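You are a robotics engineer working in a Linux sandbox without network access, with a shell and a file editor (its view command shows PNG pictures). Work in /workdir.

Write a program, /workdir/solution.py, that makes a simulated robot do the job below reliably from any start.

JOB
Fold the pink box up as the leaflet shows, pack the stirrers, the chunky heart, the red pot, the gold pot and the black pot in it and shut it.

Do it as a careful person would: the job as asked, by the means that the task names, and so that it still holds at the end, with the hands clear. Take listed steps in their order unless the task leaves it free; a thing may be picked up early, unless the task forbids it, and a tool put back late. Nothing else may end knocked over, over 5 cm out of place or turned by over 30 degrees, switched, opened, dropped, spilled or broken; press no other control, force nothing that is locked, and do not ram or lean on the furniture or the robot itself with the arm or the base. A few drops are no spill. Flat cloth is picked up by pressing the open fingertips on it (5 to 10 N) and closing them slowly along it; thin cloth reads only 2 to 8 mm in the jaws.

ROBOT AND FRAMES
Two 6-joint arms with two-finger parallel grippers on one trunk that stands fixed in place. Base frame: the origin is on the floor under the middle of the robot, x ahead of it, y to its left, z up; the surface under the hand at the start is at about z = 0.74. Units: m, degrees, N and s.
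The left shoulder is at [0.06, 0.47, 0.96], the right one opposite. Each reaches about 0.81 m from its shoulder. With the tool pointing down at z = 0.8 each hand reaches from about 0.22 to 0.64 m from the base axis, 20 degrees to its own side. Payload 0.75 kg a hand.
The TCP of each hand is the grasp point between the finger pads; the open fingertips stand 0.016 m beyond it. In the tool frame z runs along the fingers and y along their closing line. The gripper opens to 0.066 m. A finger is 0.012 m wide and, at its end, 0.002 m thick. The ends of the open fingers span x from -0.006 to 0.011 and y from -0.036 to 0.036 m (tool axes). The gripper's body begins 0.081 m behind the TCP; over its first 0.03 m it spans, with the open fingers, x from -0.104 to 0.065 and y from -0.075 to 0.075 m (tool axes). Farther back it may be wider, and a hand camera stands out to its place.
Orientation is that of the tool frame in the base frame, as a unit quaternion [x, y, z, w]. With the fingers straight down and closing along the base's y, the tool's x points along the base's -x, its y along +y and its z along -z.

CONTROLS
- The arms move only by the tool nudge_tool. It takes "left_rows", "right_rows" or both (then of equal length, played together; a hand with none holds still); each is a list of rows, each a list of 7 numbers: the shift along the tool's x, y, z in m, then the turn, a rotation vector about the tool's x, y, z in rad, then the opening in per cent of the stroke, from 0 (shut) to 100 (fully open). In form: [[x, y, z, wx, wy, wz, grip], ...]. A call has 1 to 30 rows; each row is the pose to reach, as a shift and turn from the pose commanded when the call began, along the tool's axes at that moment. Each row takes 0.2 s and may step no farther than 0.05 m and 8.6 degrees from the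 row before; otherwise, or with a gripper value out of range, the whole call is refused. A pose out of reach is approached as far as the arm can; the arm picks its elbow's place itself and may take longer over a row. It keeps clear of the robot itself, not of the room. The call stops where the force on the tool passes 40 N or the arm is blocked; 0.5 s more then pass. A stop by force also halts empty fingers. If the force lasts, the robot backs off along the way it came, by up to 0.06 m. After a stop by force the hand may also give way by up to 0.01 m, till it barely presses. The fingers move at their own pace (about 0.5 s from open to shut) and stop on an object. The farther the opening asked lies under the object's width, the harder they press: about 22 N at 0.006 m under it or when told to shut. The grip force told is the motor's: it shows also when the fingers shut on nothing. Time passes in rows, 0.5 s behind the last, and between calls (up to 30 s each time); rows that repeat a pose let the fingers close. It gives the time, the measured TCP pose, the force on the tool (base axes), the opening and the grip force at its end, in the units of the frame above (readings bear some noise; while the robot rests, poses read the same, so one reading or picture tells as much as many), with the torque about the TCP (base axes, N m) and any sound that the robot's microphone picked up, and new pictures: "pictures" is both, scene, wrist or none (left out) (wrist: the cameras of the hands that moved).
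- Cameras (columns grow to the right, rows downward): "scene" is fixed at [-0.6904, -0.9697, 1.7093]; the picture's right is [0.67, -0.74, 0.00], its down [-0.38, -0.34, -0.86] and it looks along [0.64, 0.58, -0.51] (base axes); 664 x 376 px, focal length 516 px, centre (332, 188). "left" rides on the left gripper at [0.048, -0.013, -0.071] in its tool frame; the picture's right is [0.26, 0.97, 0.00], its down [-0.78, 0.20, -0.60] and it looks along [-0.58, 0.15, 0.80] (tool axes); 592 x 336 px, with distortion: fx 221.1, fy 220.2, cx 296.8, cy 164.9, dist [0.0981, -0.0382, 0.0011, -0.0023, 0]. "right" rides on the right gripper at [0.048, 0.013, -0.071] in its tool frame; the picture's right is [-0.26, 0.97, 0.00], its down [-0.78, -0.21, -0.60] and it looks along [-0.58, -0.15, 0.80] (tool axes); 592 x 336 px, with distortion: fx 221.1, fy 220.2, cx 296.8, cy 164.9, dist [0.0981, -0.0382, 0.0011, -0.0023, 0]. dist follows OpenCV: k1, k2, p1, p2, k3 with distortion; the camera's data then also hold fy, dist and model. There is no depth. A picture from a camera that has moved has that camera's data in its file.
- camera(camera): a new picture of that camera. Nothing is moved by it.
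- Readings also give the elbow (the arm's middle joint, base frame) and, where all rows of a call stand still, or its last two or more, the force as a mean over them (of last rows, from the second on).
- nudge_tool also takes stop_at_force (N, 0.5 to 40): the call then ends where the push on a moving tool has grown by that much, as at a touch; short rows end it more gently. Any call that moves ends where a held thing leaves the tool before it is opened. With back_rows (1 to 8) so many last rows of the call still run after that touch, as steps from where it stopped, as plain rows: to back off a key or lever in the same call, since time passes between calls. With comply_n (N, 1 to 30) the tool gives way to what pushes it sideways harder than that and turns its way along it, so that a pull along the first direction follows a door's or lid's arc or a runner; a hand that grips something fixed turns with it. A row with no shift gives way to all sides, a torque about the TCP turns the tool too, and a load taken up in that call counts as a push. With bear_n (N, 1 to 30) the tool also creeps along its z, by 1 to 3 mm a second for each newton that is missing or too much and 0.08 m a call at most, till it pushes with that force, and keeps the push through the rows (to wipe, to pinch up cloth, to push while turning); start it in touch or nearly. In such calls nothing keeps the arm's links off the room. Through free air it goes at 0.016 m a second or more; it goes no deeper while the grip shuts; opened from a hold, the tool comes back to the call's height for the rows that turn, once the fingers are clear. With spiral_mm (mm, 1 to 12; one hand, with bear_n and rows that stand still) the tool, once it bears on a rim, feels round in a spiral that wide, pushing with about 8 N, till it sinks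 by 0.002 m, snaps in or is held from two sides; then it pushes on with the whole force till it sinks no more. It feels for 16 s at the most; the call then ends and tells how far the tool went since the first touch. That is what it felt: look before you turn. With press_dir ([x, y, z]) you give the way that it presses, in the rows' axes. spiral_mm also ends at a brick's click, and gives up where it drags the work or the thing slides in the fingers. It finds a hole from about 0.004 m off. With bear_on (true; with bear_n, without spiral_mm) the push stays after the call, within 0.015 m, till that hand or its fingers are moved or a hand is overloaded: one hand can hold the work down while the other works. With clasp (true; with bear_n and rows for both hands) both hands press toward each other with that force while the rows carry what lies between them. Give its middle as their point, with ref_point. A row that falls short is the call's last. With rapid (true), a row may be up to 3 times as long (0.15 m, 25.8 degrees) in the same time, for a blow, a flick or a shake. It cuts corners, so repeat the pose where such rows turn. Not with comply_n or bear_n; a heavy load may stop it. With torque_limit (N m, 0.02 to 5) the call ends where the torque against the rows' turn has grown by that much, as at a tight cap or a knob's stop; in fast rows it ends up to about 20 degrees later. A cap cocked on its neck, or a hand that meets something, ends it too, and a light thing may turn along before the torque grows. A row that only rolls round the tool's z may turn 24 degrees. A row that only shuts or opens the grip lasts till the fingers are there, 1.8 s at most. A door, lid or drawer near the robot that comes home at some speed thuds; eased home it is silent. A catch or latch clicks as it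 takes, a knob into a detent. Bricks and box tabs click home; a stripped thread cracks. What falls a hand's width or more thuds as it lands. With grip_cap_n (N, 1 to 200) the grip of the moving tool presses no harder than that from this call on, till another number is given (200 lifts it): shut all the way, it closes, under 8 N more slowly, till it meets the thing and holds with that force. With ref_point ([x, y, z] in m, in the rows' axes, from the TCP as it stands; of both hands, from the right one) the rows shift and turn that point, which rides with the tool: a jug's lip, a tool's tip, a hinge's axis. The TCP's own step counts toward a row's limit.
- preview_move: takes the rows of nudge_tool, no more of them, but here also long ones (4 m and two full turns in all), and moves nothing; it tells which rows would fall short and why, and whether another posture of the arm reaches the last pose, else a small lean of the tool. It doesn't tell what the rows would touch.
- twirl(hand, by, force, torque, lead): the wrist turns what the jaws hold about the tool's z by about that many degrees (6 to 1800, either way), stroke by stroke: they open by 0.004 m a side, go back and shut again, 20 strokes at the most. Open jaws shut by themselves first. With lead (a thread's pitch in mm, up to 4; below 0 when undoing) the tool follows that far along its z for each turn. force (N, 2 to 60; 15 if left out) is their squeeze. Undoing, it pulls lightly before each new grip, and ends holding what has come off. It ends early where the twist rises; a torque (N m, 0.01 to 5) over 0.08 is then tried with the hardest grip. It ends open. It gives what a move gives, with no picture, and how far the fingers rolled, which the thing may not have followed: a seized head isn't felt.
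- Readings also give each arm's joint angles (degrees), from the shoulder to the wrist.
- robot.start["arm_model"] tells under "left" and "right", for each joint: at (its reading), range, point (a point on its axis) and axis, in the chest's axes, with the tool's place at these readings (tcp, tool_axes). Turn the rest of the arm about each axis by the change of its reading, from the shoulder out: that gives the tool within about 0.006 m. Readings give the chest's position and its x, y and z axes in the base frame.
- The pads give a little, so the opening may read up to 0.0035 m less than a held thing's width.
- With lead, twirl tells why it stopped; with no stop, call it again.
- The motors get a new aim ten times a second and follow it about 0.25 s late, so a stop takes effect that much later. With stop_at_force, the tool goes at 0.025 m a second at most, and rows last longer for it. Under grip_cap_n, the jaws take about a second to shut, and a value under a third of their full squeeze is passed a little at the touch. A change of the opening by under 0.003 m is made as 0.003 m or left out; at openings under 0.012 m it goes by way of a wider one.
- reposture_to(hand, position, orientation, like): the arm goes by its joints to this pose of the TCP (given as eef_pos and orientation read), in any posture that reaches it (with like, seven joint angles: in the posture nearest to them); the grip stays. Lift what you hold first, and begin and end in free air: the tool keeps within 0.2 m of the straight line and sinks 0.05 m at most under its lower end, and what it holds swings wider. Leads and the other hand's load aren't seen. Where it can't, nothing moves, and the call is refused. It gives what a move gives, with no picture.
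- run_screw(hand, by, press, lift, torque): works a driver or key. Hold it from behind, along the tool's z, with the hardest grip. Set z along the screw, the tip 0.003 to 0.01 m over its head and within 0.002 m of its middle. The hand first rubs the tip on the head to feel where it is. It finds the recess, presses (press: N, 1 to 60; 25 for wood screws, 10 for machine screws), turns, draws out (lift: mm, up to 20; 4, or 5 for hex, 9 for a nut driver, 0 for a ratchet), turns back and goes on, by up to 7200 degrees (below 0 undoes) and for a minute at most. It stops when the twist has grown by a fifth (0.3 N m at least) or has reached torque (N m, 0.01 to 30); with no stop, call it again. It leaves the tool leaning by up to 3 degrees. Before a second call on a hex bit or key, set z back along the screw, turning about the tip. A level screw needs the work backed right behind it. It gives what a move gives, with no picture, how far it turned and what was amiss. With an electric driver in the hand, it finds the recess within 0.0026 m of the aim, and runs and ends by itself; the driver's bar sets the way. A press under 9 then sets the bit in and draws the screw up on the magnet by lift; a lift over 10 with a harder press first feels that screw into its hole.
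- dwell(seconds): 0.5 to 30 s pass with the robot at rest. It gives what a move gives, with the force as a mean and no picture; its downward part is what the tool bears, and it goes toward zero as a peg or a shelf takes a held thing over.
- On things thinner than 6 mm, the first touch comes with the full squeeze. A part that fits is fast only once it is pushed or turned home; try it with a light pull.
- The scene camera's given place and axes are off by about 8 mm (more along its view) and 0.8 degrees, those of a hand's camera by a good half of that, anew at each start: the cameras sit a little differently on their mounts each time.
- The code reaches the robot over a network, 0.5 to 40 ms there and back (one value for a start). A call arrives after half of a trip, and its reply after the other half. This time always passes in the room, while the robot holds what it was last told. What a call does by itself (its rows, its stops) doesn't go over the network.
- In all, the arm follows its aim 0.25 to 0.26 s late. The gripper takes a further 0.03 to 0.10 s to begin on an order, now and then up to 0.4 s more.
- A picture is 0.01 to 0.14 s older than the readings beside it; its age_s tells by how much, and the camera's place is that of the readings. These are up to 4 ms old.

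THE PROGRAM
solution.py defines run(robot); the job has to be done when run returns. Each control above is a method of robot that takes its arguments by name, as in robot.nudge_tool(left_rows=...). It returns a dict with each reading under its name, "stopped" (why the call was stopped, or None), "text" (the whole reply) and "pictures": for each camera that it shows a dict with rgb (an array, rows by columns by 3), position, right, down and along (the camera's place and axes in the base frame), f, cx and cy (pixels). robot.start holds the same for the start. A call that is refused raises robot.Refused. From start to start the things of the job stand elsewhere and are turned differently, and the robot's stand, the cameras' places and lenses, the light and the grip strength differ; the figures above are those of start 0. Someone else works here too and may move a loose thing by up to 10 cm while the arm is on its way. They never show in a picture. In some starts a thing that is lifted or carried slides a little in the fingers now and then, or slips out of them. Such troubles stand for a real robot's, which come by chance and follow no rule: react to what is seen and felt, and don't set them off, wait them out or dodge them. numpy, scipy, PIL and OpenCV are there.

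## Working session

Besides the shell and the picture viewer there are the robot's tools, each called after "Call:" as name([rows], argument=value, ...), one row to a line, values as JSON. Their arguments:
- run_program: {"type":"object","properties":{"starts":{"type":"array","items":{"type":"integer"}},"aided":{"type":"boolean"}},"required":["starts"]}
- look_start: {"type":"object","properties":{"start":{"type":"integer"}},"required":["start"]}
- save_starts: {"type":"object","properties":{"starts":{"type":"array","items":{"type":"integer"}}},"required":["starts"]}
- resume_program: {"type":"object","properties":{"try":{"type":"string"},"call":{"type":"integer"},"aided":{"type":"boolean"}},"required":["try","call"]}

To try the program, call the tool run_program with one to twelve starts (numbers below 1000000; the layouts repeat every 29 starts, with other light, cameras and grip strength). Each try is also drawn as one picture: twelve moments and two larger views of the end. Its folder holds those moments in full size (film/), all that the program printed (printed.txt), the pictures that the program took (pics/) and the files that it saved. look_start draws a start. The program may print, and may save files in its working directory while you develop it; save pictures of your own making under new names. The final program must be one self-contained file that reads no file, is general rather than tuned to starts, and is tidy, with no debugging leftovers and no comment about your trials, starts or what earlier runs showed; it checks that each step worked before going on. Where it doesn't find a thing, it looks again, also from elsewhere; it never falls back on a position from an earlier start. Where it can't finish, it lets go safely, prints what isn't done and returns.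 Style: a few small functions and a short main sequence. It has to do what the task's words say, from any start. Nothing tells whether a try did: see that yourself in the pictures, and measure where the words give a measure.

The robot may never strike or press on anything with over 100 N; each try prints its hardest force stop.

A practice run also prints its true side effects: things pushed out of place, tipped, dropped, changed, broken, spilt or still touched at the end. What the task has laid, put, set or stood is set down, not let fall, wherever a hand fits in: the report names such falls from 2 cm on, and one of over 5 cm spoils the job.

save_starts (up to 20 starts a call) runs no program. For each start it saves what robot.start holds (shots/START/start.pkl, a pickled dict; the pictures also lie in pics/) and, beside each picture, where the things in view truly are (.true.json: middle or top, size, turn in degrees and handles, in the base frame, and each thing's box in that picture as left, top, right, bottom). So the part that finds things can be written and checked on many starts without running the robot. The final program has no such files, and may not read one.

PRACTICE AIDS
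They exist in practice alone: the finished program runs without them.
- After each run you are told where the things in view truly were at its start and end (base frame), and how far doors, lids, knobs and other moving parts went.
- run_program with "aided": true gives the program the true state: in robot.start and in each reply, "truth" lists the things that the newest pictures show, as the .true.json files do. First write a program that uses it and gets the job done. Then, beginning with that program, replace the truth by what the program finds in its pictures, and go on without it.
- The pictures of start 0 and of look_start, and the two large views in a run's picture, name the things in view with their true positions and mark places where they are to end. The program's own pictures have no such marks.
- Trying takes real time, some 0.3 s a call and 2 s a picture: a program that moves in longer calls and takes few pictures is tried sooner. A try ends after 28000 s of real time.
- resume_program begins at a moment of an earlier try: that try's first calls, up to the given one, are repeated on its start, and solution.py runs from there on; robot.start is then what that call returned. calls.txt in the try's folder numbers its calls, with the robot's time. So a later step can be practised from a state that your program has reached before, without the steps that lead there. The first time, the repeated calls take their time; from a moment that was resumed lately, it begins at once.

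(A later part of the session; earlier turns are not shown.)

```bash
cd /workdir && cat src/calib.py src/hands.py src/fold.py
```

```text
# ---------------------------------------------------------------- the flat blank and the calibration on it
CARD = 0.0026
HALF_OUTLINE = np.array([
    (0, -193.8), (34, -193.8), (38, -196.7), (66, -196.7), (70, -193.8), (91.6, -193.8), (93.6, -144.4), (100, -143.2),
    (135.7, -143.2), (145.8, -123.2), (145.8, -86), (147.7, -83), (147.7, 83), (145.8, 86), (145.8, 122.4), (135.7, 142.3),
    (100, 142.3), (97, 144.5), (111.2, 153), (124.4, 170.3), (135.2, 191.5), (135.2, 278), (92.4, 294.8), (87.7, 300.7),
    (75.6, 344.1), (0, 344.1)]) / 1000
OUTLINE = np.vstack([HALF_OUTLINE[:-1], HALF_OUTLINE[:0:-1] * [-1, 1]])
FINGER_LINES = np.array([[(-0.8, 32.9, 16), (8.9, 32.9, 15.9)], [(-14.6, 36.5, -24), (-0.8, 32.9, 16)], [(8.9, 35.1, 16), (17.2, 51.5, -24)]]) / 1000

def along_lines(lines, spacing):
    """Points spread over line segments, with the segments' directions."""
    pts, dirs = [], []
    for a, b in lines:
        n = int(np.linalg.norm(b - a) / spacing)
        pts += [a + (b - a) * (i + 1) / (n + 1) for i in range(n)]
        dirs += [unit(b - a)] * n
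    return np.array(pts), np.array(dirs)

RIM = np.c_[OUTLINE, np.full(len(OUTLINE), CARD)]
RIM_EDGES = along_lines([(a, b) for a, b in zip(RIM, np.roll(RIM, -1, 0)) if np.linalg.norm(b - a) > 0.015], 0.005)
FINGER_EDGES = along_lines([*FINGER_LINES, *(FINGER_LINES[:, ::-1] * [1, -1, 1])], 0.002)

def cross_lines(view, T, edges, reach):
    """Pixel lines across projected edges, running from their left to their right side."""
    pts, dirs = edges
    uv = view.pixels(T, pts)
    t = view.pixels(T, pts + dirs * 1e-3) - uv
    t /= np.linalg.norm(t, axis=1, keepdims=True) + 1e-9
    normal = np.c_[-t[:, 1], t[:, 0]]
    steps = np.arange(-reach - 6, reach + 6.01, 0.5)
    xy = (uv[:, None] + steps[:, None] * normal[:, None]).astype(np.float32)
    local = apply(inv(T), pts)
    h, w = view.value.shape
    inside = (local[:, 2] > 0.03) & (np.hypot(local[:, 0], local[:, 1]) < 1.5 * local[:, 2]) & np.all((uv > 5) & (uv < [w - 6, h - 6]), 1)
    return xy, normal, steps, inside

def sample(image, xy):
    return cv2.remap(image, xy[..., 0], xy[..., 1], cv2.INTER_LINEAR, borderMode=cv2.BORDER_REPLICATE)

def peaks(strength, allowed, xy):
    """The strongest allowed peak on each line, to a fraction of a pixel, and its strength."""
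    top = allowed & (strength >= np.roll(strength, 1, 1)) & (strength > np.roll(strength, -1, 1))
    score = np.where(top, strength, 0)
    i, k = score.argmax(1).clip(1, strength.shape[1] - 2), np.arange(len(xy))
    a, b, c = strength[k, i - 1], strength[k, i], strength[k, i + 1]
    shift = np.clip(0.5 * (a - c) / np.minimum(a - 2 * b + c, -1e-6), -1, 1)
    return xy[k, i] + shift[:, None] * (xy[k, i + 1] - xy[k, i]), score[k, i]

def match_rim(view, T, reach):
    """Finds the blank's outline, pink inside and lit but not pink outside; T is the camera in the box's frame."""
    xy, normal, steps, inside = cross_lines(view, T, RIM_EDGES, reach)
    red, value = sample(view.red, xy), sample(view.value, xy)
    within, beyond = np.roll(value, 6, 1), np.roll(value, -10, 1)
    allowed = (beyond > 0.35 * within) & (np.roll(red, 6, 1) > 0.12 * within) & (np.roll(red, -10, 1) < 0.06 * beyond) & (np.abs(steps) <= reach)
    found, strength = peaks(-ndimage.gaussian_filter1d(red, 2, axis=1, order=1), allowed, xy)
    ok = inside & (strength > 1.2)
    return RIM_EDGES[0][ok], found[ok], normal[ok]

def match_fingers(view, T, reach):
    """Finds the dark open fingers; T is the camera in the tool's frame."""
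    xy, normal, steps, inside = cross_lines(view, T, FINGER_EDGES, reach)
    value = sample(view.value, xy)[:, ::-1]
    found, strength = peaks(ndimage.gaussian_filter1d(value, 2, axis=1, order=1), (np.roll(value, 7, 1) < 75) & (np.abs(steps) <= reach), xy[:, ::-1])
    ok = inside & (strength > 4)
    return FINGER_EDGES[0][ok], found[ok], normal[ok]

def misfit(view, T, match):
    pts, found, normal = match
    return ((view.pixels(T, pts) - found) * normal).sum(1)

def solve(residuals, spread, scale, start=None):
    """Robust least squares with a normal prior of the given spread around zero."""
    x = np.zeros(len(spread)) if start is None else np.array(start, float)
    for _ in range(5):
        r = residuals(x)
        J = np.column_stack([(residuals(x + 1e-3 * s * e) - r) * 1e3 for s, e in zip(spread, np.eye(len(x)))])
        z = x / spread
        for _ in range(6):
            w = 1 / (scale**2 + (r + J @ (z - x / spread))**2) / 4
            z = np.linalg.solve(J.T @ (w[:, None] * J) + np.eye(len(x)), J.T @ (w * (J @ (x / spread) - r)))
        done, x = np.abs(z - x / spread).max() < 0.02, z * spread
        if done:
            break
    return x

def flat(x, y, yaw):
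    return pose(rz(yaw), [x, y, TABLE])

def planar(T):
    return np.array([T[0, 3], T[1, 3], np.arctan2(T[1, 0], T[0, 0]) % (2 * np.pi)])

def search_blank(view, near=None):
    """The best place of the blank's shape among the pink and blue of a picture, and its score."""
    cell = 0.004
    xs, ys = np.arange(-0.1, 0.9, cell), np.arange(-0.7, 0.5, cell)
    rgb, ok = top_view(view.pic, view.camera(), xs, ys, TABLE + CARD)
    r, g, b = np.moveaxis(rgb.astype(np.float32) + 1, 2, 0)
    lit = ok & (np.maximum(r, b) > 50)
    pink = lit & (r > 1.15 * g) & (b > 0.72 * g)
    evidence = pink.astype(np.float32) - (lit & (r < 1.03 * g) & (b > 0.9 * r))
    best, half = (-np.inf, None), 100
    for yaw in np.radians(np.arange(110, 251, 3)):
        shape = np.zeros((2 * half + 1,) * 2, np.uint8)
        cv2.fillPoly(shape, [np.round(OUTLINE @ rz(yaw)[:2, :2].T / cell + half).astype(np.int32)], 1)
        kernel = 2 * shape.astype(np.float32) - cv2.dilate(shape, np.ones((17, 17), np.uint8))
        score = cv2.filter2D(evidence, -1, kernel, borderType=cv2.BORDER_CONSTANT)
        if near is not None:
            score -= 3e4 * ((xs[None] - near[0, 3])**2 + (ys[:, None] - near[1, 3])**2) + 1e3 * apart(flat(0, 0, yaw), near)[1]**2
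        i, j = np.unravel_index(score.argmax(), score.shape)
        best = max(best, (score[i, j], flat(xs[j], ys[i], yaw)), key=lambda found: found[0])
    return best[1], best[0] * cell**2 / cv2.contourArea(OUTLINE.astype(np.float32))

def fit_rim(view, box, reaches=(24, 14, 8, 5, 3)):
    """Matches the outline with the camera left free; None unless the fit is close."""
    T = inv(box) @ view.camera()
    for reach in reaches:
        match = match_rim(view, T, reach)
        if len(match[0]) < 30:
            return None
        T = T @ twist(solve(lambda x: misfit(view, T @ twist(x), match), np.array([0.04] * 3 + [0.006] * 3) * reach / 12, reach / 8))
    close = np.abs(misfit(view, T, match)) < 0.8
    return tuple(part[close] for part in match) if close.mean() > 0.8 and close.sum() > 40 else None

ARM_SPREAD = np.r_[np.radians([1, 1, 1, 3, 3, 3, 1, 0.7, 0.5, 0.4, 0.4, 0.4]), [0.004] * 3]

def fit_mount(view):
    """Finds the fingers in a hand's picture, which tells how its camera sits."""
    arm, x = view.arm, np.zeros(6)
    for reach in (26, 16, 8, 4, 3):
        match = match_fingers(view, arm.mount @ twist(x), reach)
        x = solve(lambda x: misfit(view, arm.mount @ twist(x), match), ARM_SPREAD[9:], reach / 10, x)
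    close = np.abs(misfit(view, arm.mount @ twist(x), match)) < 0.5
    return (tuple(part[close] for part in match), x) if close.sum() > 55 else None

def adjust(rig, boxes, rims, fingers):
    """Fits both arms' errors and the places of the blank to all matched pictures at once."""
    def residuals(x):
        errors = {rig.left: x[:15], rig.right: x[15:30]}
        places = [inv(B @ pose(rz(d[2]), [d[0], d[1], 0])) for B, d in zip(boxes, x[30:].reshape(-1, 3))]
        return np.concatenate([misfit(v, places[k] @ v.camera(errors[v.arm]), m) for v, k, m in rims]
                              + [2 * misfit(v, v.arm.mount @ twist(errors[v.arm][9:]), m) for v, m in fingers])
    spread = np.r_[ARM_SPREAD, ARM_SPREAD, [0.1, 0.1, 0.3] * len(boxes)]
    x = np.r_[rig.left.error, rig.right.error, np.zeros(3 * len(boxes))]
    for scale in (5, 0.7):
        x = solve(residuals, spread, scale, x)
    rig.left.error, rig.right.error = x[:15], x[15:30]
    for arm in rig.arms:
        arm.aim = fk(arm.hand, true_joints(arm.hand, arm.aim_q, arm.error))
    boxes[:] = [B @ pose(rz(d[2]), [d[0], d[1], 0]) for B, d in zip(boxes, x[30:].reshape(-1, 3))]
    return [np.median(np.abs(misfit(v, inv(boxes[k]) @ v.camera(), m))) for v, k, m in rims]

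def viewpoint(arm, target, yaw, pitch, distance, roll=0.0):
    """The pose from which the hand's camera sees a point above its fingers; drawn back till the arm reaches it."""
    R = down(yaw, pitch, roll)
    T = pose(R, target - R @ (unit([-0.36, 0, 0.93]) * distance + arm.mount[:3, 3]))
    for _ in range(30):
        if ik(arm.hand, T) is not None and ik(arm.hand, T)[2] > 0.55:
            break
        T[:2, 3] += 0.01 * unit(shoulder(arm.hand)[:2] - T[:2, 3])
    return T

LOOKS = {
    "right": [((0, 0.0), 0, -8, 0.32, 0), ((0, 0.2), -25, -12, 0.25, 0), ((0.02, 0.14), 90, 10, 0.25, 0), ((0.02, -0.02), 120, 15, 0.22, 15), ((0, -0.08), 70, 0, 0.2, -15), ((0.06, 0.1), 40, 25, 0.2, 0)],
    "left": [((0, -0.1), -75, 0, 0.3, 0), ((0, -0.1), -20, 0, 0.25, -15), ((0, -0.13), -80, 0, 0.18, 0), ((0, 0.0), -80, 30, 0.27, 0), ((0.02, -0.12), -135, 5, 0.24, 15)]}
PARK = {"left": pose(down(-45), [0.3, 0.27, 0.98]), "right": pose(down(45), [0.3, -0.3, 1.0])}

def calibrate(rig):
    start = rig.robot.start["pictures"]
    scene = View(start["scene"], None)
    found = [search_blank(scene), search_blank(View(start["right"], rig.right))]
    boxes = [max(found, key=lambda f: f[1])[0]]
    rims, fingers = [], []
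    for arm in (rig.right, rig.left):
        for i, (spot, yaw, pitch, distance, roll) in enumerate(LOOKS[arm.hand]):
            T = viewpoint(arm, apply(boxes[0], [*spot, 0]), yaw, pitch, distance, roll)
            if not arm.reaches(T):
                continue
            rig.jump(arm, T) if i == 0 else rig.go(arm, T, T, T)
            view = rig.look(arm)
            mount = fit_mount(view)
            if mount and not any(v.arm is arm for v, _ in fingers):
                fingers.append((view, mount[0]))
                arm.error[9:] = mount[1]
            match = fit_rim(view, boxes[0], (10, 6, 4, 3)) if sum(v.arm is arm for v, _, _ in rims) > 1 else None
            match = match or fit_rim(view, search_blank(view, boxes[0])[0])
            if match:
                rims.append((view, 0, match))
                e = adjust(rig, boxes, rims, fingers)
            log("look", arm.hand, i, bool(mount), match and len(match[0]), np.round(e, 2), planar(boxes[0]).round(4))
        rig.go(arm, PARK[arm.hand])
    return boxes[0]

# ---------------------------------------------------------------- hand poses
def hand_at(frame, tip, pointing, closing, offset=0.0):
    """The tool pose that puts a fingertip, `offset` along the closing line from the middle, on a point of the frame."""
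    z = unit(pointing)
    y = unit(closing - z * np.dot(closing, z))
    R = np.column_stack([np.cross(y, z), y, z])
    return frame @ pose(R, np.asarray(tip, float) - R @ (TIP + [0, offset, 0]))

def slant(toward, degrees):
    """Down, leaning so that the tip goes toward a level direction."""
    a = np.radians(degrees)
    return np.sin(a) * unit([toward[0], toward[1], 0]) + [0, 0, -np.cos(a)]

def raised(T, height):
    return pose(T[:3, :3], T[:3, 3] + [0, 0, height])

def tip_of(arm, frame, offset=0.0):
    return apply(inv(frame) @ arm.tool(), TIP + [0, offset, 0])

# ---------------------------------------------------------------- folding
X, Y, Z = np.eye(3)

def hinge_frame(box, x, y, inward):
    """A frame on a crease of the flat blank whose x axis points from the flap to the panel that carries it."""
    return box @ pose(rz(np.arctan2(inward[1], inward[0])), [x, y, 0])

def shifted(T, shift):
    return pose(T[:3, :3], T[:3, 3] + shift)

def carry(rig, box, goal, s, wall=82):
    """Slides the box by one of its side walls."""
    arm, T = rig.right, hand_at(np.eye(4), [s * (0.0965 + 0.026 * np.cos(np.radians(wall))), 0.03, 0.026], slant(-s * X, 90 - wall), X)
    rig.swing(arm, raised(box @ T, 0.07), gap=0.05)
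    rig.go(arm, box @ T)
    rig.go(arm, arm.aim, gap=0.0, grip_cap_n=200)
    rig.go(arm, *[blend(box, goal, t) @ T for t in np.linspace(0.2, 1, 5)], goal @ T, speed=0.015)
    rig.go(arm, arm.aim, gap=0.03)
    rig.go(arm, raised(arm.aim, 0.07))

class Straddle:
    """The right hand astride a flap: one finger stands on the panel beside the crease, the other beyond the flap's edge."""

    def __init__(self, rig, frame, side, width):
        self.rig, self.arm, self.frame, self.side, self.width, self.floor = rig, rig.right, frame, side, width, CARD

    def at(self, inside, lean, gap, above=0.0):
        tip = [inside, 0, self.floor + above + 0.002 * np.sin(np.radians(max(lean, 0)))]
        return hand_at(self.frame, tip, slant(X, -lean), self.side * X, self.side * gap / 2)

    def show(self, tag):
        arm, g = self.arm, self.side * self.arm.gap / 2
        tru(self.rig, f"{tag} B{(tip_of(arm,self.frame,-g)*1e3).round(1)[[0,2]]} A{(tip_of(arm,self.frame,g)*1e3).round(1)[[0,2]]} gap {arm.gap} {arm.squeeze} F {np.linalg.norm(arm.force):.0f}")

    def seat(self, rest, press, squeeze, inside=0.009):
        rig, arm, lean = self.rig, self.arm, -2.5 if rest < 4 else -1.0
        self.reach = self.width * np.cos(np.radians(rest))
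        self.inside = min(inside, max(STROKE - self.reach - 0.008, (STROKE - self.reach) * 0.55))
        wide = min(STROKE, self.reach + self.inside + 0.01)
        rig.go(arm, self.at(self.inside, lean, wide, 0.06), self.at(self.inside, lean, wide, 0.012), gap=wide)
        rig.go(arm, self.at(self.inside, lean, wide), speed=0.006, push=-5 * Z)
        self.floor = tip_of(arm, self.frame, self.side * wide / 2)[2]
        rig.go(arm, self.at(self.inside, lean, wide), self.at(self.inside, lean, wide), push=-press * Z)
        gaps = np.linspace(wide, self.reach + self.inside - 0.002, 4)[1:]
        rig.go(arm, *[self.at(self.inside, lean, gap) for gap in gaps], gap=gaps, grip_cap_n=squeeze)
        

    def stroke(self, rest, top):
        """Rolls the hand about the standing finger, so that the other one lifts the flap's edge by friction."""
        rig, arm = self.rig, self.arm
        self.seat(rest, 25, 10)
        rig.go(arm, arm.aim, gap=self.reach - 0.006)
        for lean in np.arange(12, top + 1, 8):
            grip = arm.gap - 0.008
            rig.go(arm, self.at(self.inside + 0.002, lean, arm.gap), gap=grip, speed=0.006, push=arm.push * (0.8 if np.linalg.norm(arm.force) > 31 else 1), grip_cap_n=11 - 0.13 * lean)
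            if arm.squeeze < 1:
                break
        if arm.squeeze > 0.5:
            rig.call("dwell", seconds=7); self.show(f"held {lean}")
        self.leave(lean, min(STROKE, arm.gap + 0.018))

    def opening(self, angle, lean):
        """The gap at which the outer finger holds the flap at an angle, by its face or by its tip."""
        t, l = np.radians([angle, lean])
        rise = CARD / 2 + 0.002 * np.sin(l)
        face = self.width * np.cos(t - l) + CARD / 2 * np.sin(t - l) + self.inside * np.cos(l) - rise * np.sin(l)
        return max(face, (CARD / 2 + self.inside * np.sin(t) + rise * np.cos(t)) / np.sin(t - l) if angle > 90 else 0)

    def turn_over(self, rest, top):
        """Closes on a flap that is well up and rolls it over, then holds it till the crease has set."""
        rig, arm = self.rig, self.arm
        self.seat(rest, 22, 10, 0.025)
        angles = np.r_[np.linspace(rest, 85, 5)[1:], np.linspace(85, top, 8)[1:]]
        leans = np.interp(angles, [85, top], [-1, min(48, top - 85)])
        gaps = np.array([self.opening(*state) for state in zip(angles, leans)])
        path = [self.at(self.inside, *state) for state in zip(leans, gaps)]
        rig.go(arm, *path[:4], gap=gaps[:4] - 0.003, speed=0.003, grip_cap_n=22); self.show(f"closed {gaps[3]:.4f}")
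        rig.go(arm, *path[4:], gap=gaps[4:] - np.where(angles[4:] > 140, 0.005, 0.003), speed=0.005); self.show(f"top {gaps[-1]:.4f}")
        rig.call("dwell", seconds=9); self.show("held")
        wide = self.opening(0.6 * top, 15) + 0.012
        rig.go(arm, self.at(self.inside, 35, 0.6 * wide), self.at(self.inside, 15, wide), gap=[0.6 * wide, wide], speed=0.008, push=-12 * Z)
        self.leave(10, wide)

    def leave(self, lean, gap):
        self.rig.go(self.arm, self.at(self.inside, lean, gap, 0.002), gap=gap, push=0 * Z)
        self.rig.go(self.arm, self.at(self.inside, 0, gap, 0.07))

def pin(rig, arm, box, spot, toward, lean, force):
    """Holds the box down with the fingertips."""
    def at(height):
        return hand_at(box, [*spot, height], slant(toward, lean), -Y)
    rig.swing(arm, at(0.09), gap=0)
    rig.go(arm, at(0.015))
    rig.go(arm, at(CARD), speed=0.006, push=-5 * Z)
    rig.go(arm, *[at(tip_of(arm, box)[2])] * 2, push=-force * Z)

def unpin(rig, arm):
    rig.go(arm, raised(arm.aim, 0.003), push=0 * Z)
    rig.go(arm, raised(arm.aim, 0.09))

def fold_ear(rig, box, sx, sy, wall, rest, top):
    """Pinches an ear from above and swings it about its crease."""
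    arm = rig.right
    hinge = box @ pose(p=[sx * 0.0965, sy * 0.0832, 0])
    def at(angle, side, wall=90.0, height=0.028):
        out = sx * 0.04 * np.cos(np.radians(wall))
        return hand_at(hinge @ pose(rz(sx * sy * np.radians(angle)), [out, 0, 0]), [0, sy * 0.034, height], -Z, side * X)
    side = min((1, -1), key=lambda side: abs(arm.motors(at((rest + top) / 2, side))[5]))
    above = at(rest, side, wall, 0.085)
    rig.swing(arm, above, gap=0.034)
    rig.go(arm, at(rest, side, wall))
    rig.go(arm, at(rest, side, 88), gap=0, grip_cap_n=200); tru(rig, f"gripped {arm.gap}")
    rig.go(arm, *[at(a, side, 88) for a in np.linspace(rest, top, 13)], speed=0.012)
    rig.call("dwell", seconds=8); tru(rig, "held")
    rig.go(arm, *[at(a, side, 88) for a in np.linspace(top, 0.6 * top, 5)[1:]])
    rig.go(arm, at(0.6 * top, side, wall), gap=0.02)
    rig.go(arm, raised(arm.aim, 0.06))

def raise_front(rig, box):
    """The left hand slips a finger under the lifted inner wall and pushes the front wall upright."""
    arm, wide = rig.left, STROKE
    def at(y, z, lean=38):
        return hand_at(box, [0, y, z], slant(Y, lean), -Y, wide / 2)
    rig.go(arm, at(-0.215, 0.1), at(-0.215, 0.012), gap=wide)
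    rig.go(arm, at(-0.212, 0.004), at(-0.18, 0.004), speed=0.006); tru(rig, f"under {tip_of(arm, box, wide / 2)}")
    for y, z in ((-0.165, 0.025), (-0.14, 0.035), (-0.115, 0.038), (-0.1, 0.04), (-0.088, 0.04), (-0.082, 0.04)):
        rig.go(arm, at(y, z), speed=0.002); tru(rig, f"up {tip_of(arm, box, wide / 2)}")
    rig.call("dwell", seconds=8); tru(rig, f"held {tip_of(arm, box, wide / 2)}")
    shot(rig, "scene")
    rig.go(arm, at(-0.12, 0.04), at(-0.19, 0.06), at(-0.2, 0.13))

def roll_inner(rig, box):
    """The left hand's leading finger lays the inner wall over and down while the other backs the front wall; a pinch clicks the tabs home."""
    arm = rig.left
    def at(u, z, lean, gap):
        return hand_at(box, [0.02, u / 1000 - 0.0865, z / 1000], slant(Y, lean), -Y, -gap / 2000)
    rig.swing(arm, at(-75, 140, 15, 60), gap=0.06)
    rig.go(arm, at(-75, 78, 15, 60), at(-45, 84, 15, 60))
    for u, z, lean, gap in ((-14, 94, 15, 60), (5, 94, 15, 60), (22, 88, 15, 60), (37, 76, 15, 60), (46, 58, 15, 60), (46, 42, 15, 58), (43, 32, 15, 52), (36, 26, 12, 42), (24, 24, 8, 28), (12, 24, 0, 15)):
        rig.go(arm, at(u, z, lean, gap), gap=[gap / 1000], speed=0.0015); tru(rig, f"{u} {z} {(tip_of(arm, box, -arm.gap / 2)[1:] * 1e3 + [86.5, 0]).round()} {arm.gap} {arm.squeeze} {arm.force}")
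    rig.go(arm, at(8, 24, 0, 9), gap=0, grip_cap_n=20); tru(rig, f"pinched {arm.gap} {arm.squeeze}")
    for push in (10, 20, 26, 30):
        rig.go(arm, *[at(8, tip_of(arm, box)[2] * 1e3, 0, 9)] * 8, push=-push * Z); tru(rig, f"push {push} {tip_of(arm, box)[2]:.4f} {arm.force}")
    rig.go(arm, *[at(8, tip_of(arm, box)[2] * 1e3, 0, 9)] * 2, push=0 * Z)
    shot(rig, "scene")
    rig.go(arm, arm.aim, gap=0.035); tru(rig, "open")
    rig.go(arm, raised(arm.aim, 0.1))

def hold_side(rig, box, wall):
    """The right hand takes the near side wall, sets it upright and presses the box down by it."""
    arm = rig.right
    def at(angle, height):
        return hand_at(box @ pose(ry(np.radians(90 - angle)), [0.0965, 0, 0]), [0, 0.025, height], slant(-Y, 20), -X)
    rig.swing(arm, at(wall, 0.1), gap=0.04)
    rig.go(arm, at(wall, 0.022))
    rig.go(arm, at(wall, 0.022), gap=0, grip_cap_n=200)
    rig.go(arm, at(92, 0.022), at(92, 0.022), push=-15 * Z, speed=0.01); tru(rig, f"holds {arm.gap} {arm.force}")
```

```bash
cd /workdir && cat src/devrun.py src/common.py src/e17.py src/e20.py src/e21.py src/e22.py build.sh last.sh tmp/h.py; cat src/e16.py src/e15.py
```

```text
# ---------------------------------------------------------------- DEV
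import os, traceback
LOGF = []
def log(*a):
    LOGF.append(" ".join(str(x) for x in a))
np.set_printoptions(precision=4, suppress=True, linewidth=200)
class Proxy:
    def __init__(s, robot, n=0):
        s.robot, s.n, s.start, s.Refused, s.last, s.hist = robot, n, robot.start, robot.Refused, robot.start, []
    def __getattr__(s, name):
        def f(**kw):
            s.n += 1
            r = s.last = getattr(s.robot, name)(**kw)
            if r.get("stopped"): log("STOP", s.n, r["stopped"][:150])
            if "out of reach" in r["text"]:
                s.short = s.__dict__.get("short", 0) + 1
                if s.short > 4: raise RuntimeError("short again: " + str(s.n))
            for l in r["text"].split("\n"):
                if any(w in l for w in ("sound", "click", "thud", "heard", "short", "clear")): log("  !", s.n, l[:200])
            s.hist.append((s.n, name, {k: v for k, v in r.items() if k != "pictures"}))
            return r
        return f
TRUTH = {}
HIDE = set()
def tru(rig, tag=""):
    t = rig.robot.last.get("truth") or []
    TRUTH.update({x["name"].replace("pink box ", ""): x for x in t})
    short = lambda n: "".join(w[0] for w in n.split()[2:]).upper() if len(n.split()) > 3 else n.split()[-1]
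    b = TRUTH.get("pink box")
    log(f"[{rig.robot.n}]", tag, b and f"({b['centre'][0]*1e3:.0f} {b['centre'][1]*1e3:.0f} {b['yaw']:.0f} t{b['tilt']})", " ".join(f"{short(x['name'])}={x['now']:.0f}" for x in sorted(t, key=lambda x: x["name"]) if "now" in x and abs(x["now"]) > 1.5 and short(x["name"]) not in HIDE))
MIDS = {"pink box": (0, 0), "right side": (122.2, 0), "left side": (-122.2, 0), "front wall": (0, -112), "back wall": (0, 112), "lid": (0, 219), "inner wall": (0, -169), "wall top": (0, -141),
        "right front ear": (122.9, -113), "left front ear": (-122.9, -113), "right back ear": (122.9, 113), "left back ear": (-122.9, 113)}
def true_box(rig):
    t = {x["name"].replace("pink box ", ""): x for x in rig.robot.last.get("truth") or []}
    b = t.get("pink box") or TRUTH["pink box"]
    ks = [k for k in MIDS if k in t and abs(t[k]["centre"][2] - 0.7412) < 0.002]
    if len(ks) < 4: return flat(*b["centre"][:2], np.radians(b["yaw"]))
    A = np.array([MIDS[k] for k in ks]) / 1e3; B = np.array([t[k]["centre"][:2] for k in ks])
    a, bb = (A - A.mean(0)) @ [1, 1j], (B - B.mean(0)) @ [1, 1j]
    yaw = np.angle((bb * a.conj()).sum())
    return flat(*(B.mean(0) - rz(yaw)[:2, :2] @ A.mean(0)), yaw)
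def ang(name): return TRUTH[name]["now"]
TRACK = []
_send = Rig.send
def _send_logged(rig, plans, **o):
    ok = _send(rig, plans, **o)
    if ok:
        for a in plans: TRACK.append((a.hand, ik(a.hand, a.cmd), a.q, a.lead.copy(), a.force, a.tool()[2, 3]))
    return ok
Rig.send = _send_logged

SHOTS = []
def shot(rig, source, tag=""):
    v = rig.look(source)
    t = {x["name"].replace("pink box ", ""): x for x in rig.robot.last.get("truth") or []}
    TRUTH.update(t)
    SHOTS.append(dict(tag=tag, n=rig.robot.n, pic=v.pic, cam=v.camera(), truth=dict(TRUTH), seen=list(t), box=true_box(rig), tools=[(a.tool(), a.gap) for a in rig.arms], hand=getattr(source, "hand", source)))
    return v
def snapshot(rig, name, **state):
    robot, rig.robot = rig.robot, None
    pickle.dump((robot.n, rig, SCENE_ERROR, TRUTH, state), open(f"state_{name}.pkl", "wb"))
    rig.robot = robot
    log("SNAP", name, robot.n)
def run(robot):
    import sys, types
    mod = sys.modules.setdefault(Arm.__module__, types.ModuleType(Arm.__module__))
    for k, v in list(globals().items()):
        if isinstance(v, type): setattr(mod, k, v)
    t0 = time.time()
    robot = Proxy(robot)
    try:
        if RESUME:
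            robot.n, rig, SCENE_ERROR[:], t, state = pickle.load(open(RESUME, "rb"))
            TRUTH.update(t)
            rig.robot = robot
            for a in rig.arms: a.__dict__.setdefault('push', np.zeros(3))
        else:
            rig, state = Rig(robot), {}
        experiment(rig, **state)
    except Exception:
        log(traceback.format_exc()); print(traceback.format_exc()[-600:])
    log("real", round(time.time() - t0), "cpu", round(time.process_time()))
    open("log.txt", "w").write("\n".join(LOGF) + "\n")
    pickle.dump(robot.hist, open("hist.pkl", "wb")); pickle.dump(SHOTS, open("shots.pkl", "wb")); pickle.dump(TRACK, open("track.pkl", "wb"))
FLAPS={'left side':(-0.0965,0.04,X,1,0.0512),'right side':(0.0965,0.0,-X,-1,0.0512),'left lid wing':(-0.0924,0.24,X,1,0.0428),'right lid wing':(0.0924,0.22,-X,-1,0.0428),'lid flap':(0.0,0.3005,-Y,1,0.0435),'inner wall':(0,-0.1444,Y,-1,0.0494)}
def flap(rig,box,name,goal,top=134):
    x,y,inw,side,width=FLAPS[name]; R=rig.right
    for i in range(6):
        S=Straddle(rig,hinge_frame(box,x,y,inw),side,width)
        rig.swing(R,S.at(0.008,0,STROKE,0.09),gap=STROKE)
        shot(rig,R,name); box=true_box(rig); rest=ang(name)+(ang('wall top') if name=='inner wall' else 0); tru(rig,f'== {name}')
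        if rest>goal: return box
        S=Straddle(rig,hinge_frame(box,x,y,inw),side,width)
        S.turn_over(rest,top) if rest>32 else S.stroke(rest,28 if name=='inner wall' else 44)
    raise Trouble(name)
def see(rig,tag=''):
    shot(rig,rig.right,tag); shot(rig,'scene',tag); tru(rig,tag); return true_box(rig)
def experiment(rig, box=None):
    L,R=rig.arms
    for sx,sy in ((-1,1),(-1,-1),(1,-1),(1,1)):
        n='left' if sx<0 else 'right'
        if sy*sx<0:
            if sx>0: unpin(rig,L)
            pin(rig,L,box,(-sx*0.075,-0.183),Y,35,12); tru(rig,f'pinned {L.force}')
        fold_ear(rig,box,sx,sy,ang(n+' side'),0,148)
        box=see(rig,'ear')
    unpin(rig,L); rig.go(L,PARK['left'])
    snapshot(rig,'ears',box=box)
    box=flap(rig,box,'inner wall',7)
    snapshot(rig,'inner',box=box)
    rig.go(R,raised(R.aim,0.05))
    pin(rig,R,box,(0,0.03),-Y,25,22)
    raise_front(rig,box)
    unpin(rig,R); box=see(rig,'front')
    snapshot(rig,'front',box=box)
def experiment(rig, box=None):
    L,R=rig.arms
    def at(angle, height):
        return hand_at(box @ pose(ry(np.radians(90 - angle)), [0.0965, 0, 0]), [0, 0.025, height], slant(-Y, 20), -X)
    rig.go(R, at(87, 0.022), at(87, 0.022), speed=0.01)
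    arm = rig.left
    def at(u, z, lean, gap):
        return hand_at(box, [0.0, u / 1000 - 0.0865, z / 1000], slant(Y, lean), -Y, -gap / 2000)
    def go(u,z,lean,gap,**o):
        rig.go(arm, at(u, z, lean, gap), gap=[gap / 1000], speed=0.0015,**o); tru(rig, f"{u} {z} {(tip_of(arm, box, -arm.gap / 2)[1:] * 1e3 + [86.5, 0]).round()} {arm.gap} {arm.squeeze} {arm.force}")
    rig.swing(arm, at(-75, 140, 25, 60), gap=0.06)
    rig.go(arm, at(-75, 78, 25, 60), at(-45, 84, 25, 60),at(-14, 94, 25, 60))
    for p in ((5, 94, 25, 60), (22, 88, 25, 56), (33, 76, 25, 46), (30, 65, 25, 41)): go(*p)
    go(24,58,25,33,push=-10*Z); go(18,54,25,25,push=-20*Z); go(18,52,25,24,push=-24*Z)
    rig.call('dwell',seconds=8); tru(rig,'held')
    go(28,51,25,37,push=-12*Z); go(40,46,20,52,push=-8*Z)
    for p in ((42, 34, 15, 52), (38, 24, 12, 45), (30, 18, 8, 35), (22, 16, 4, 26), (14, 16, 0, 17)): go(*p,push=-8*Z)
    rig.go(arm, at(8, 16, 0, 9), gap=0, grip_cap_n=200); tru(rig, f"pinched {arm.gap} {arm.squeeze} {tip_of(arm,box)}")
    rig.call('dwell',seconds=4); tru(rig,'held')
    rig.go(arm, arm.aim, push=0*Z)
    rig.go(arm, arm.aim, gap=0.035); tru(rig, "open")
    rig.go(arm, raised(arm.aim, 0.1))
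    rig.go(R,R.aim,gap=0.03,push=0*Z); unpin(rig,R); shot(rig,L); box=see(rig,'rolled')
    snapshot(rig,'rolled',box=box)
def tab():
    f,w,i=np.radians([ang('front wall'),ang('wall top'),ang('inner wall')])
    a=np.array([f,f+w,f+w+i]); l=np.array([51,6.9,52.4])
    return f"tab u {-(l*np.cos(a)).sum():.2f} z {1.2+(l*np.sin(a)).sum():.2f} {np.degrees([f,w,i]).round(1)}"
def experiment(rig, box=None):
    L,R=rig.arms
    def at(z): return hand_at(box,[-0.04,-0.083,z],-Z,-Y)
    rig.go(L,at(0.09),at(0.015),gap=0.03)
    rig.go(L,at(0.015),at(0.015),gap=0,grip_cap_n=10); shot(rig,L); log(tab())
    def top(z): return hand_at(box,[0.075,-0.082,z],unit(slant(-Y,15)+slant(-X,22)+Z),X)
    rig.go(R,raised(R.aim,0.03),gap=0); rig.swing(R,top(0.1))
    rig.go(R,top(0.062)); rig.go(R,top(0.056),speed=0.004); tru(rig,f'{tip_of(R,box)}')
    for f in (10,20,26,32):
        rig.go(R,top(0.055),top(0.055),push=-f*Z); rig.call('dwell',seconds=1); tru(rig); log(f,tip_of(R,box),R.force,tab())
    for g in (0.008,0.009,0.010,0.011):
        rig.go(L,L.aim,L.aim,gap=g); rig.call('dwell',seconds=1); tru(rig); log(g,L.gap,L.squeeze,R.force,tab())
    rig.go(L,L.aim,L.aim,gap=0,grip_cap_n=200); rig.call('dwell',seconds=1); tru(rig); log(L.gap,L.squeeze,R.force,tab())
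    rig.go(L,L.aim,gap=0.05); unpin(rig,R); rig.go(L,at(0.1)); box=see(rig,'home'); log(tab())
    snapshot(rig,'home',box=box)
def experiment(rig, box=None):
    L,R=rig.arms
    HIDE.update('LBE RBE LFE RFE LS RS FW IW WT'.split())
    rig.go(L,PARK['left'])
    box=flap(rig,box,'left lid wing',70,155)
    carry(rig,box,flat(0.378,-0.08,np.pi),-1,90); box=see(rig)
    box=flap(rig,box,'right lid wing',70,155)
    snapshot(rig,'wings',box=box)
    box=flap(rig,box,'lid flap',50,110)
    carry(rig,box,flat(0.37,-0.08,np.pi),-1,90)
    box=see(rig,'flap')
    snapshot(rig,'flap',box=box)
#!/bin/bash
# usage: build.sh exp [resume-state]
cd /workdir
{ for f in $(cat src/ORDER); do cat src/$f.py; done; cat src/$1.py; if [ -n "$2" ]; then echo "RESUME='/workdir/runs/$2.pkl'"; else echo "RESUME=None"; fi; } > solution.py
python3 -m py_compile solution.py
cd /workdir; D=$(ls -d runs/*_start* | tail -1); echo $D; cut -c1-170 $D/log.txt | grep -v "^ *[~^]*$"
import pickle,sys
exec(''.join(open(f'src/{f}.py').read() for f in 'base cam arm calib hands fold devrun'.split()))
import __main__,types
run_,state,a,b=sys.argv[1],sys.argv[2],int(sys.argv[3]),int(sys.argv[4])
class U(pickle.Unpickler):
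    def find_class(s,m,n): return globals()[n] if n in('Rig','Arm','View') else super().find_class(m,n)
n,rig,_,T,st=U(open(f'runs/{state}.pkl','rb')).load()
H=pickle.load(open(f'runs/{run_}/hist.pkl','rb'))
arm=rig.left if 'left' in sys.argv else rig.right
for n,name,r in H:
    if a<=n<=b and arm.hand+'_eef_pos' in r:
        arm.note(r); t={x['name'].replace('pink box ',''):x for x in r.get('truth',[])}
        bx=t.get('pink box',{})
        g=arm.gap/2
        print(n,name[:5],(tip_of(arm,pose(p=[0,0,TABLE]),g)*1e3).round(1),(tip_of(arm,pose(p=[0,0,TABLE]),-g)*1e3).round(1),arm.gap,arm.squeeze,arm.force,bx.get('centre',[0,0])[:2],[(k,v['now']) for k,v in t.items() if k in sys.argv])
FLAPS={'left side':(-0.0965,0.04,X,1,0.0512),'right side':(0.0965,0.0,-X,-1,0.0512),'left lid wing':(-0.0924,0.24,X,1,0.0428),'right lid wing':(0.0924,0.22,-X,-1,0.0428),'lid flap':(0.0,0.3005,-Y,1,0.0435),'inner wall':(0,-0.1444,Y,-1,0.0494)}
def flap(rig,box,name,goal,lean=51):
    x,y,inw,side,width=FLAPS[name]; R=rig.right
    for i in range(6):
        S=Straddle(rig,hinge_frame(box,x,y,inw),side,width)
        rig.go(R,S.at(0.008,0,STROKE,0.09),gap=STROKE)
        shot(rig,R,name); box=true_box(rig); rest=ang(name); tru(rig,f'== {name}')
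        if rest>goal: return box
        S=Straddle(rig,hinge_frame(box,x,y,inw),side,width)
        S.pinch(rest,lean) if rest>32 else S.stroke(rest,44)
    raise Trouble(name)
def see(rig,tag=''):
    shot(rig,rig.right,tag); shot(rig,'scene',tag); tru(rig,tag); return true_box(rig)
def experiment(rig, box=None):
    L,R=rig.arms
    box=flap(rig,box,'right side',70)
    carry(rig,box,flat(0.37,-0.2,np.pi),1); box=see(rig,'carried')
    snapshot(rig,'sides',box=box)
    for sx,sy in ((-1,1),(-1,-1),(1,-1),(1,1)):
        n='left' if sx<0 else 'right'
        if sy*sx<0:
            if sx>0: unpin(rig,L)
            pin(rig,L,box,(-sx*0.06,-0.17),unit([-0.3,1,0]),30,18); tru(rig,f'pinned {L.force}')
        fold_ear(rig,box,sx,sy,ang(n+' side'),0,148)
        box=see(rig,'ear')
    unpin(rig,L)
    snapshot(rig,'ears',box=box)
FLAPS={'left side':(-0.0965,0.04,X,1,0.0512),'right side':(0.0965,0.0,-X,-1,0.0512),'left lid wing':(-0.0924,0.24,X,1,0.0428),'right lid wing':(0.0924,0.22,-X,-1,0.0428),'lid flap':(0.0,0.3005,-Y,1,0.0435),'inner wall':(0,-0.1444,Y,-1,0.0494)}
def flap(rig,box,name,top):
    x,y,inw,side,width=FLAPS[name]; R=rig.right
    for i in range(5):
        S=Straddle(rig,hinge_frame(box,x,y,inw),side,width)
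        rig.go(R,S.at(0.008,0,STROKE,0.09),gap=STROKE)
        shot(rig,R,name); box=true_box(rig); rest=ang(name); tru(rig,f'== {name} {planar(box)}')
        if rest>0.55*top: return box
        S=Straddle(rig,hinge_frame(box,x,y,inw),side,width)
        S.pinch(rest,top) if rest>32 else S.stroke(rest,44)
    raise Trouble(name)
def experiment(rig, box=None):
    L,R=rig.arms
    box=flap(rig,box,'left side',134)
    carry(rig,box,flat(0.39,-0.2,np.pi),-1)
    shot(rig,R); shot(rig,'scene'); box=true_box(rig); tru(rig,f'carried {planar(box)}')
    snapshot(rig,'far',box=box)
    box=flap(rig,box,'right side',134)
    snapshot(rig,'near',box=box)
```

```bash
cd /workdir && ls runs/048_start20 runs/048_start20/film runs/048_start20/pics | head -60; cut -c1-170 runs/048_start20/log.txt | tail -30; cat clear.py; cat mont.py
```

```text
runs/048_start20:
calls.txt
film
film.png
hist.pkl
log.txt
pics
printed.txt
shots.pkl
solution.py
state_flap.pkl
state_wings.pkl
track.pkl

runs/048_start20/film:
00_587s.png
01_587s.png
02_618s.png
03_654s.png
04_698s.png
05_733s.png
06_775s.png
07_820s.png
08_864s.png
09_911s.png
10_946s.png
11_946s.png

runs/048_start20/pics:
371_scene.json
371_scene.png
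374_right.json
374_right.png
386_right.json
386_right.png
402_right.json
402_right.png
418_right.json
418_right.png
436_right.json
436_right.png
443_right.json
443_right.png
444_scene.json
444_scene.png
446_right.json
446_right.png
461_right.json
461_right.png
477_right.json
477_right.png
495_right.json
495_right.png
497_right.json
497_right.png
513_right.json
513_right.png
529_right.json
529_right.png
546_right.json
[394] shut B[-41.2   0.9] A[8.  2.7] gap 0.0492 8.5 F 31 (394 -70 179 t0) LLW=81
[400] held 44 B[-22.2  34.3] A[9.2 4.2] gap 0.0435 2.5 F 27 (398 -68 179 t0) LLW=81 RLW=52
STOP 401 stopped in row 1 (right hand): the force on the tool passed its limit at 43 N (the readings are from after the stop); the commanded pose is now the me
[404] == right lid wing (401 -67 179 t0) LLW=81 RLW=27
[409] shut B[-34.8   1.5] A[10.5  2.6] gap 0.0453 9.1 F 26 (401 -67 179 t0) LLW=81 RLW=27
[415] held 44 B[-12.1  28.5] A[14.8  4.1] gap 0.0363 3.2 F 27 (405 -64 180 t0) LLW=81 RLW=82
[419] == right lid wing (407 -64 180 t0) LLW=81 RLW=46
[424] shut B[-15.6   1.9] A[10.2  2.8] gap 0.0258 2.9 F 16 (407 -64 180 t0) LLW=81 RLW=65
[426] closed B[-2.7  2.6] A[8.4 2.8] gap 0.0111 16.2 F 7 (407 -63 180 t0) LLW=81 RLW=89
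[429] again B[ 5.  19.3] A[ 8.  19.3] gap 0.003 8.2 F 15 (418 -62 179 t0) LLW=81 RLW=85
[430] top B[24.  13.3] A[25.7 11.2] gap 0.0027 7.0 F 12 (420 -60 180 t0) LLW=81 RLW=140
[431] held B[24.3 12.9] A[25.8 11. ] gap 0.0024 7.4 F 9 (420 -60 180 t0) LLW=81 RLW=141
[436] == right lid wing (419 -62 180 t0) LLW=81 RLW=84
SNAP wings 436
[438] == lid flap (419 -62 180 t0) LLW=81 RLW=84
[443] shut B[-42.2   0.7] A[5.1 2.8] gap 0.0474 8.2 F 25 (420 -66 180 t0) LLW=81 RLW=84
[449] held 44 B[-23.4  31.1] A[6.4 4. ] gap 0.0402 3.7 F 32 (427 -59 179 t0) LLW=81 LF=46 RLW=84
[453] == lid flap (430 -56 179 t0) LLW=81 LF=23 RLW=84
[458] shut B[-34.1   1.7] A[9.4 2.7] gap 0.0435 9.2 F 21 (430 -57 179 t0) LLW=81 LF=23 RLW=84
[464] held 44 B[-19.1  28.2] A[7.6 4.1] gap 0.036 4.1 F 32 (433 -53 179 t0) LLW=81 LF=69 RLW=84
[468] == lid flap (434 -52 179 t0) LLW=81 LF=38 RLW=84
[473] shut B[-20.   2.] A[9.9 2.8] gap 0.03 4.1 F 16 (434 -53 179 t0) LLW=81 LF=51 RLW=84
[475] closed B[2.3 2.9] A[4.7 2.9] gap 0.0024 15.6 F 4 (434 -53 179 t0) LLW=81 LF=88 RLW=84
[478] again B[ 2.9 25.6] A[ 4.7 25.6] gap 0.0018 32.7 F 13 (444 -53 178 t0) LLW=81 LF=88 RLW=84
[479] top B[12.4 24.2] A[14.1 23.6] gap 0.0018 32.9 F 18 (444 -53 178 t0) LLW=81 LF=111 RLW=84
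[480] held B[12.7 24.1] A[14.4 23.4] gap 0.0018 32.8 F 17 (444 -53 178 t0) LLW=81 LF=112 RLW=84
[485] == lid flap (444 -53 178 t0) LLW=81 LF=66 RLW=84
[487] flap (444 -53 178 t0) LLW=81 LF=66 RLW=84
SNAP flap 487
real 145 cpu 2
exec(''.join(open(f'src/{f}.py').read() for f in 'base cam arm calib hands fold'.split()))
def balls(hand,T,gap=0.0):
    b=[(0.004,s*(gap/2+0.002+0.2*d),0.016-d,0.005+0.22*d) for s in(-1,1) for d in np.arange(0,0.09,0.015)]
    b+=[(0,y,-0.1,0.022) for y in np.linspace(-0.055,0.055,6)]+[(x,y,-0.1,0.024) for x in(-0.04,-0.08) for y in (-0.012,0.012)]+[(0.05,0,-0.085,0.025)]
    b+=[(0,0,z,0.035) for z in(-0.13,-0.16,-0.2)]
    b=np.array(b); P=np.c_[apply(T,b[:,:3]),b[:,3]]
    q=ik(hand,T)
    if q is None: return None
    e=shoulder(hand)+rz(SIGN[hand]*q[0])@ry(q[1]+UPPER_LEAN)[:,2]*UPPER; w=T[:3,3]-HAND*T[:3,2]
    return np.r_[P,[[*(w+(e-w)*t),0.035] for t in np.linspace(0,1,10)]]
def clear(TL,TR,gl=0.0,gr=0.0):
    a,b=balls('left',TL,gl),balls('right',TR,gr)
    if a is None or b is None: return np.nan
    return (np.linalg.norm(a[:,None,:3]-b[None,:,:3],axis=2)-a[:,None,3]-b[None,:,3]).min()
def Q(hand,T):
    q=ik(hand,T); return None if q is None else np.degrees(q).round()
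import sys,glob
from PIL import Image, ImageDraw
def mont(files,out,cols=3,rot=0,scale=1.0,crop=None):
    ims=[]
    for f in files:
        im=Image.open(f).convert('RGB')
        if crop: im=im.crop(crop)
        if rot: im=im.rotate(rot,expand=True)
        if scale!=1: im=im.resize((int(im.width*scale),int(im.height*scale)),Image.LANCZOS)
        ImageDraw.Draw(im).text((3,3),f.split('/')[1][:14]+' '+f.split('/')[-1],fill=(255,255,0))
        ims.append(im)
    w=max(i.width for i in ims);h=max(i.height for i in ims)
    cols=min(cols,len(ims))
    M=Image.new('RGB',(w*cols,h*((len(ims)+cols-1)//cols)))
    for i,im in enumerate(ims): M.paste(im,(w*(i%cols),h*(i//cols)))
    M.save(out)
if __name__=='__main__':
    import argparse
    a=argparse.ArgumentParser();a.add_argument('files',nargs='+');a.add_argument('-o',default='tmp/m.png');a.add_argument('-c',type=int,default=3);a.add_argument('-r',type=int,default=0);a.add_argument('-s',type=float,default=1);a.add_argument('--crop',type=int,nargs=4)
    a=a.parse_args();mont(a.files,a.o,a.c,a.r,a.s,a.crop)
```

```bash
cd /workdir && ls start0/pics pics | head -30
```

```text
pics:

start0/pics:
000_left.json
000_left.png
000_right.json
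000_right.png
000_scene.json
000_scene.png
```

```bash
cd /workdir && ls runs/048_start20/pics | tail -4; python3 mont.py runs/048_start20/film/11_946s.png start0/pics/000_scene.png -c 2 -s 1.2
```

```text
547_right.json
547_right.png
548_scene.json
548_scene.png
```

View /workdir/tmp/m.png

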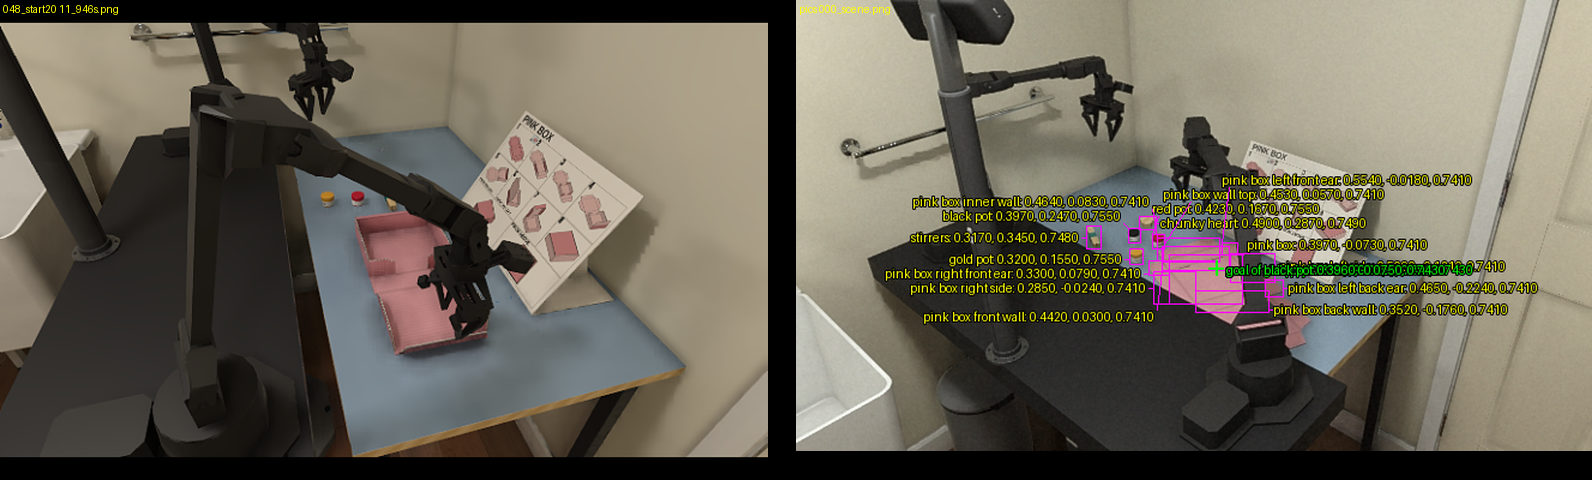

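```bash
cd /workdir && cut -c1-200 runs/049_start20/log.txt | head -40
```

```text
[320] == left lid wing (370 -90 178 t0) 
[332] == left lid wing (366 -90 178 t0) LLW=11
[343] held 44 B[-21.3  33.2] A[11.9  3.7] gap 0.0444 3.3 F 30 (365 -89 177 t0) LLW=62
[347] == left lid wing (364 -89 177 t0) LLW=34
[352] closed 0.0266 B[-7.8  2.9] A[16.2  3. ] gap 0.024 1.4 F 18 (363 -88 177 t0) LLW=71
STOP 353 stopped in row 28 (right hand): the held thing left the tool; the commanded pose is now the measured one
[353] top 0.0086 B[16.4  8.9] A[19.5  5.6] gap 0.0045 2.7 F 2 (360 -88 176 t0) LLW=136
[354] held B[14.7 10.1] A[17.6  7. ] gap 0.0042 2.3 F 1 (360 -88 176 t0) LLW=130
[359] == left lid wing (356 -86 175 t0) LLW=75
[367]  (385 -79 179 t0) LLW=75
[369] == right lid wing (385 -79 179 t0) LLW=75
[380] held 44 B[-20.7  34.5] A[12.4  4.1] gap 0.045 3.7 F 26 (392 -75 179 t0) LLW=75 RLW=52
STOP 381 stopped in row 1 (right hand): the force on the tool passed its limit at 44 N (the readings are from after the stop); the commanded pose is now the me
[384] == right lid wing (397 -74 179 t0) LLW=75 RLW=27
[395] held 44 B[-11.2  29.1] A[15.6  4.6] gap 0.0363 4.8 F 27 (398 -73 179 t0) LLW=75 RLW=91
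STOP 396 stopped in row 1 (right hand): the force on the tool passed its limit at 43 N (the readings are from after the stop); the commanded pose is now the me
[399] == right lid wing (402 -71 179 t0) LLW=75 RLW=52
[404] closed 0.0293 B[-5.7  2.4] A[21.   2.8] gap 0.0267 0.1 F 20 (400 -71 179 t0) LLW=75 RLW=81
STOP 405 stopped in row 28 (right hand): the force on the tool passed its limit at 40 N (the readings are from after the stop); the commanded pose is now the m
[405] top 0.0098 B[20.9 10.2] A[27.   4.1] gap 0.0087 18.5 F 10 (406 -69 179 t1) LLW=75 RLW=157
[406] held B[20.7 10.4] A[26.9  4.2] gap 0.0087 17.4 F 6 (406 -69 179 t1) LLW=75 RLW=157
[411] == right lid wing (410 -69 179 t0) LLW=75 RLW=94
SNAP wings 411
[413] == lid flap (410 -69 179 t0) LLW=75 RLW=94
[423] == lid flap (421 -54 178 t0) LLW=75 RLW=94
[433] == lid flap (434 -42 177 t0) LLW=75 RLW=94
[443] == lid flap (441 -30 178 t0) LLW=75 RLW=94
[455] == lid flap (455 -23 177 t0) LLW=74 LF=7 RLW=94
[466] held 44 B[-16.6  30.9] A[13.9  4.3] gap 0.0405 3.1 F 27 (469 -15 176 t0) LLW=74 LF=50 RLW=94
[470] == lid flap (472 -11 176 t0) LLW=74 LF=25 RLW=94
[481] held 44 B[-14.   27.6] A[12.8  4.4] gap 0.0354 6.6 F 27 (482 -4 177 t0) LLW=74 LF=69 RLW=94
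Traceback (most recent call last):
  File "solution.py", line 747, in run
    experiment(rig, **state)
    ~~~~~~~~~~^^^^^^^^^^^^^^
  File "solution.py", line 774, in experiment
    box=flap(rig,box,'lid flap',50,110)
  File "solution.py", line 763, in flap
    raise Trouble(name)
<run_path>.Trouble: lid flap
```

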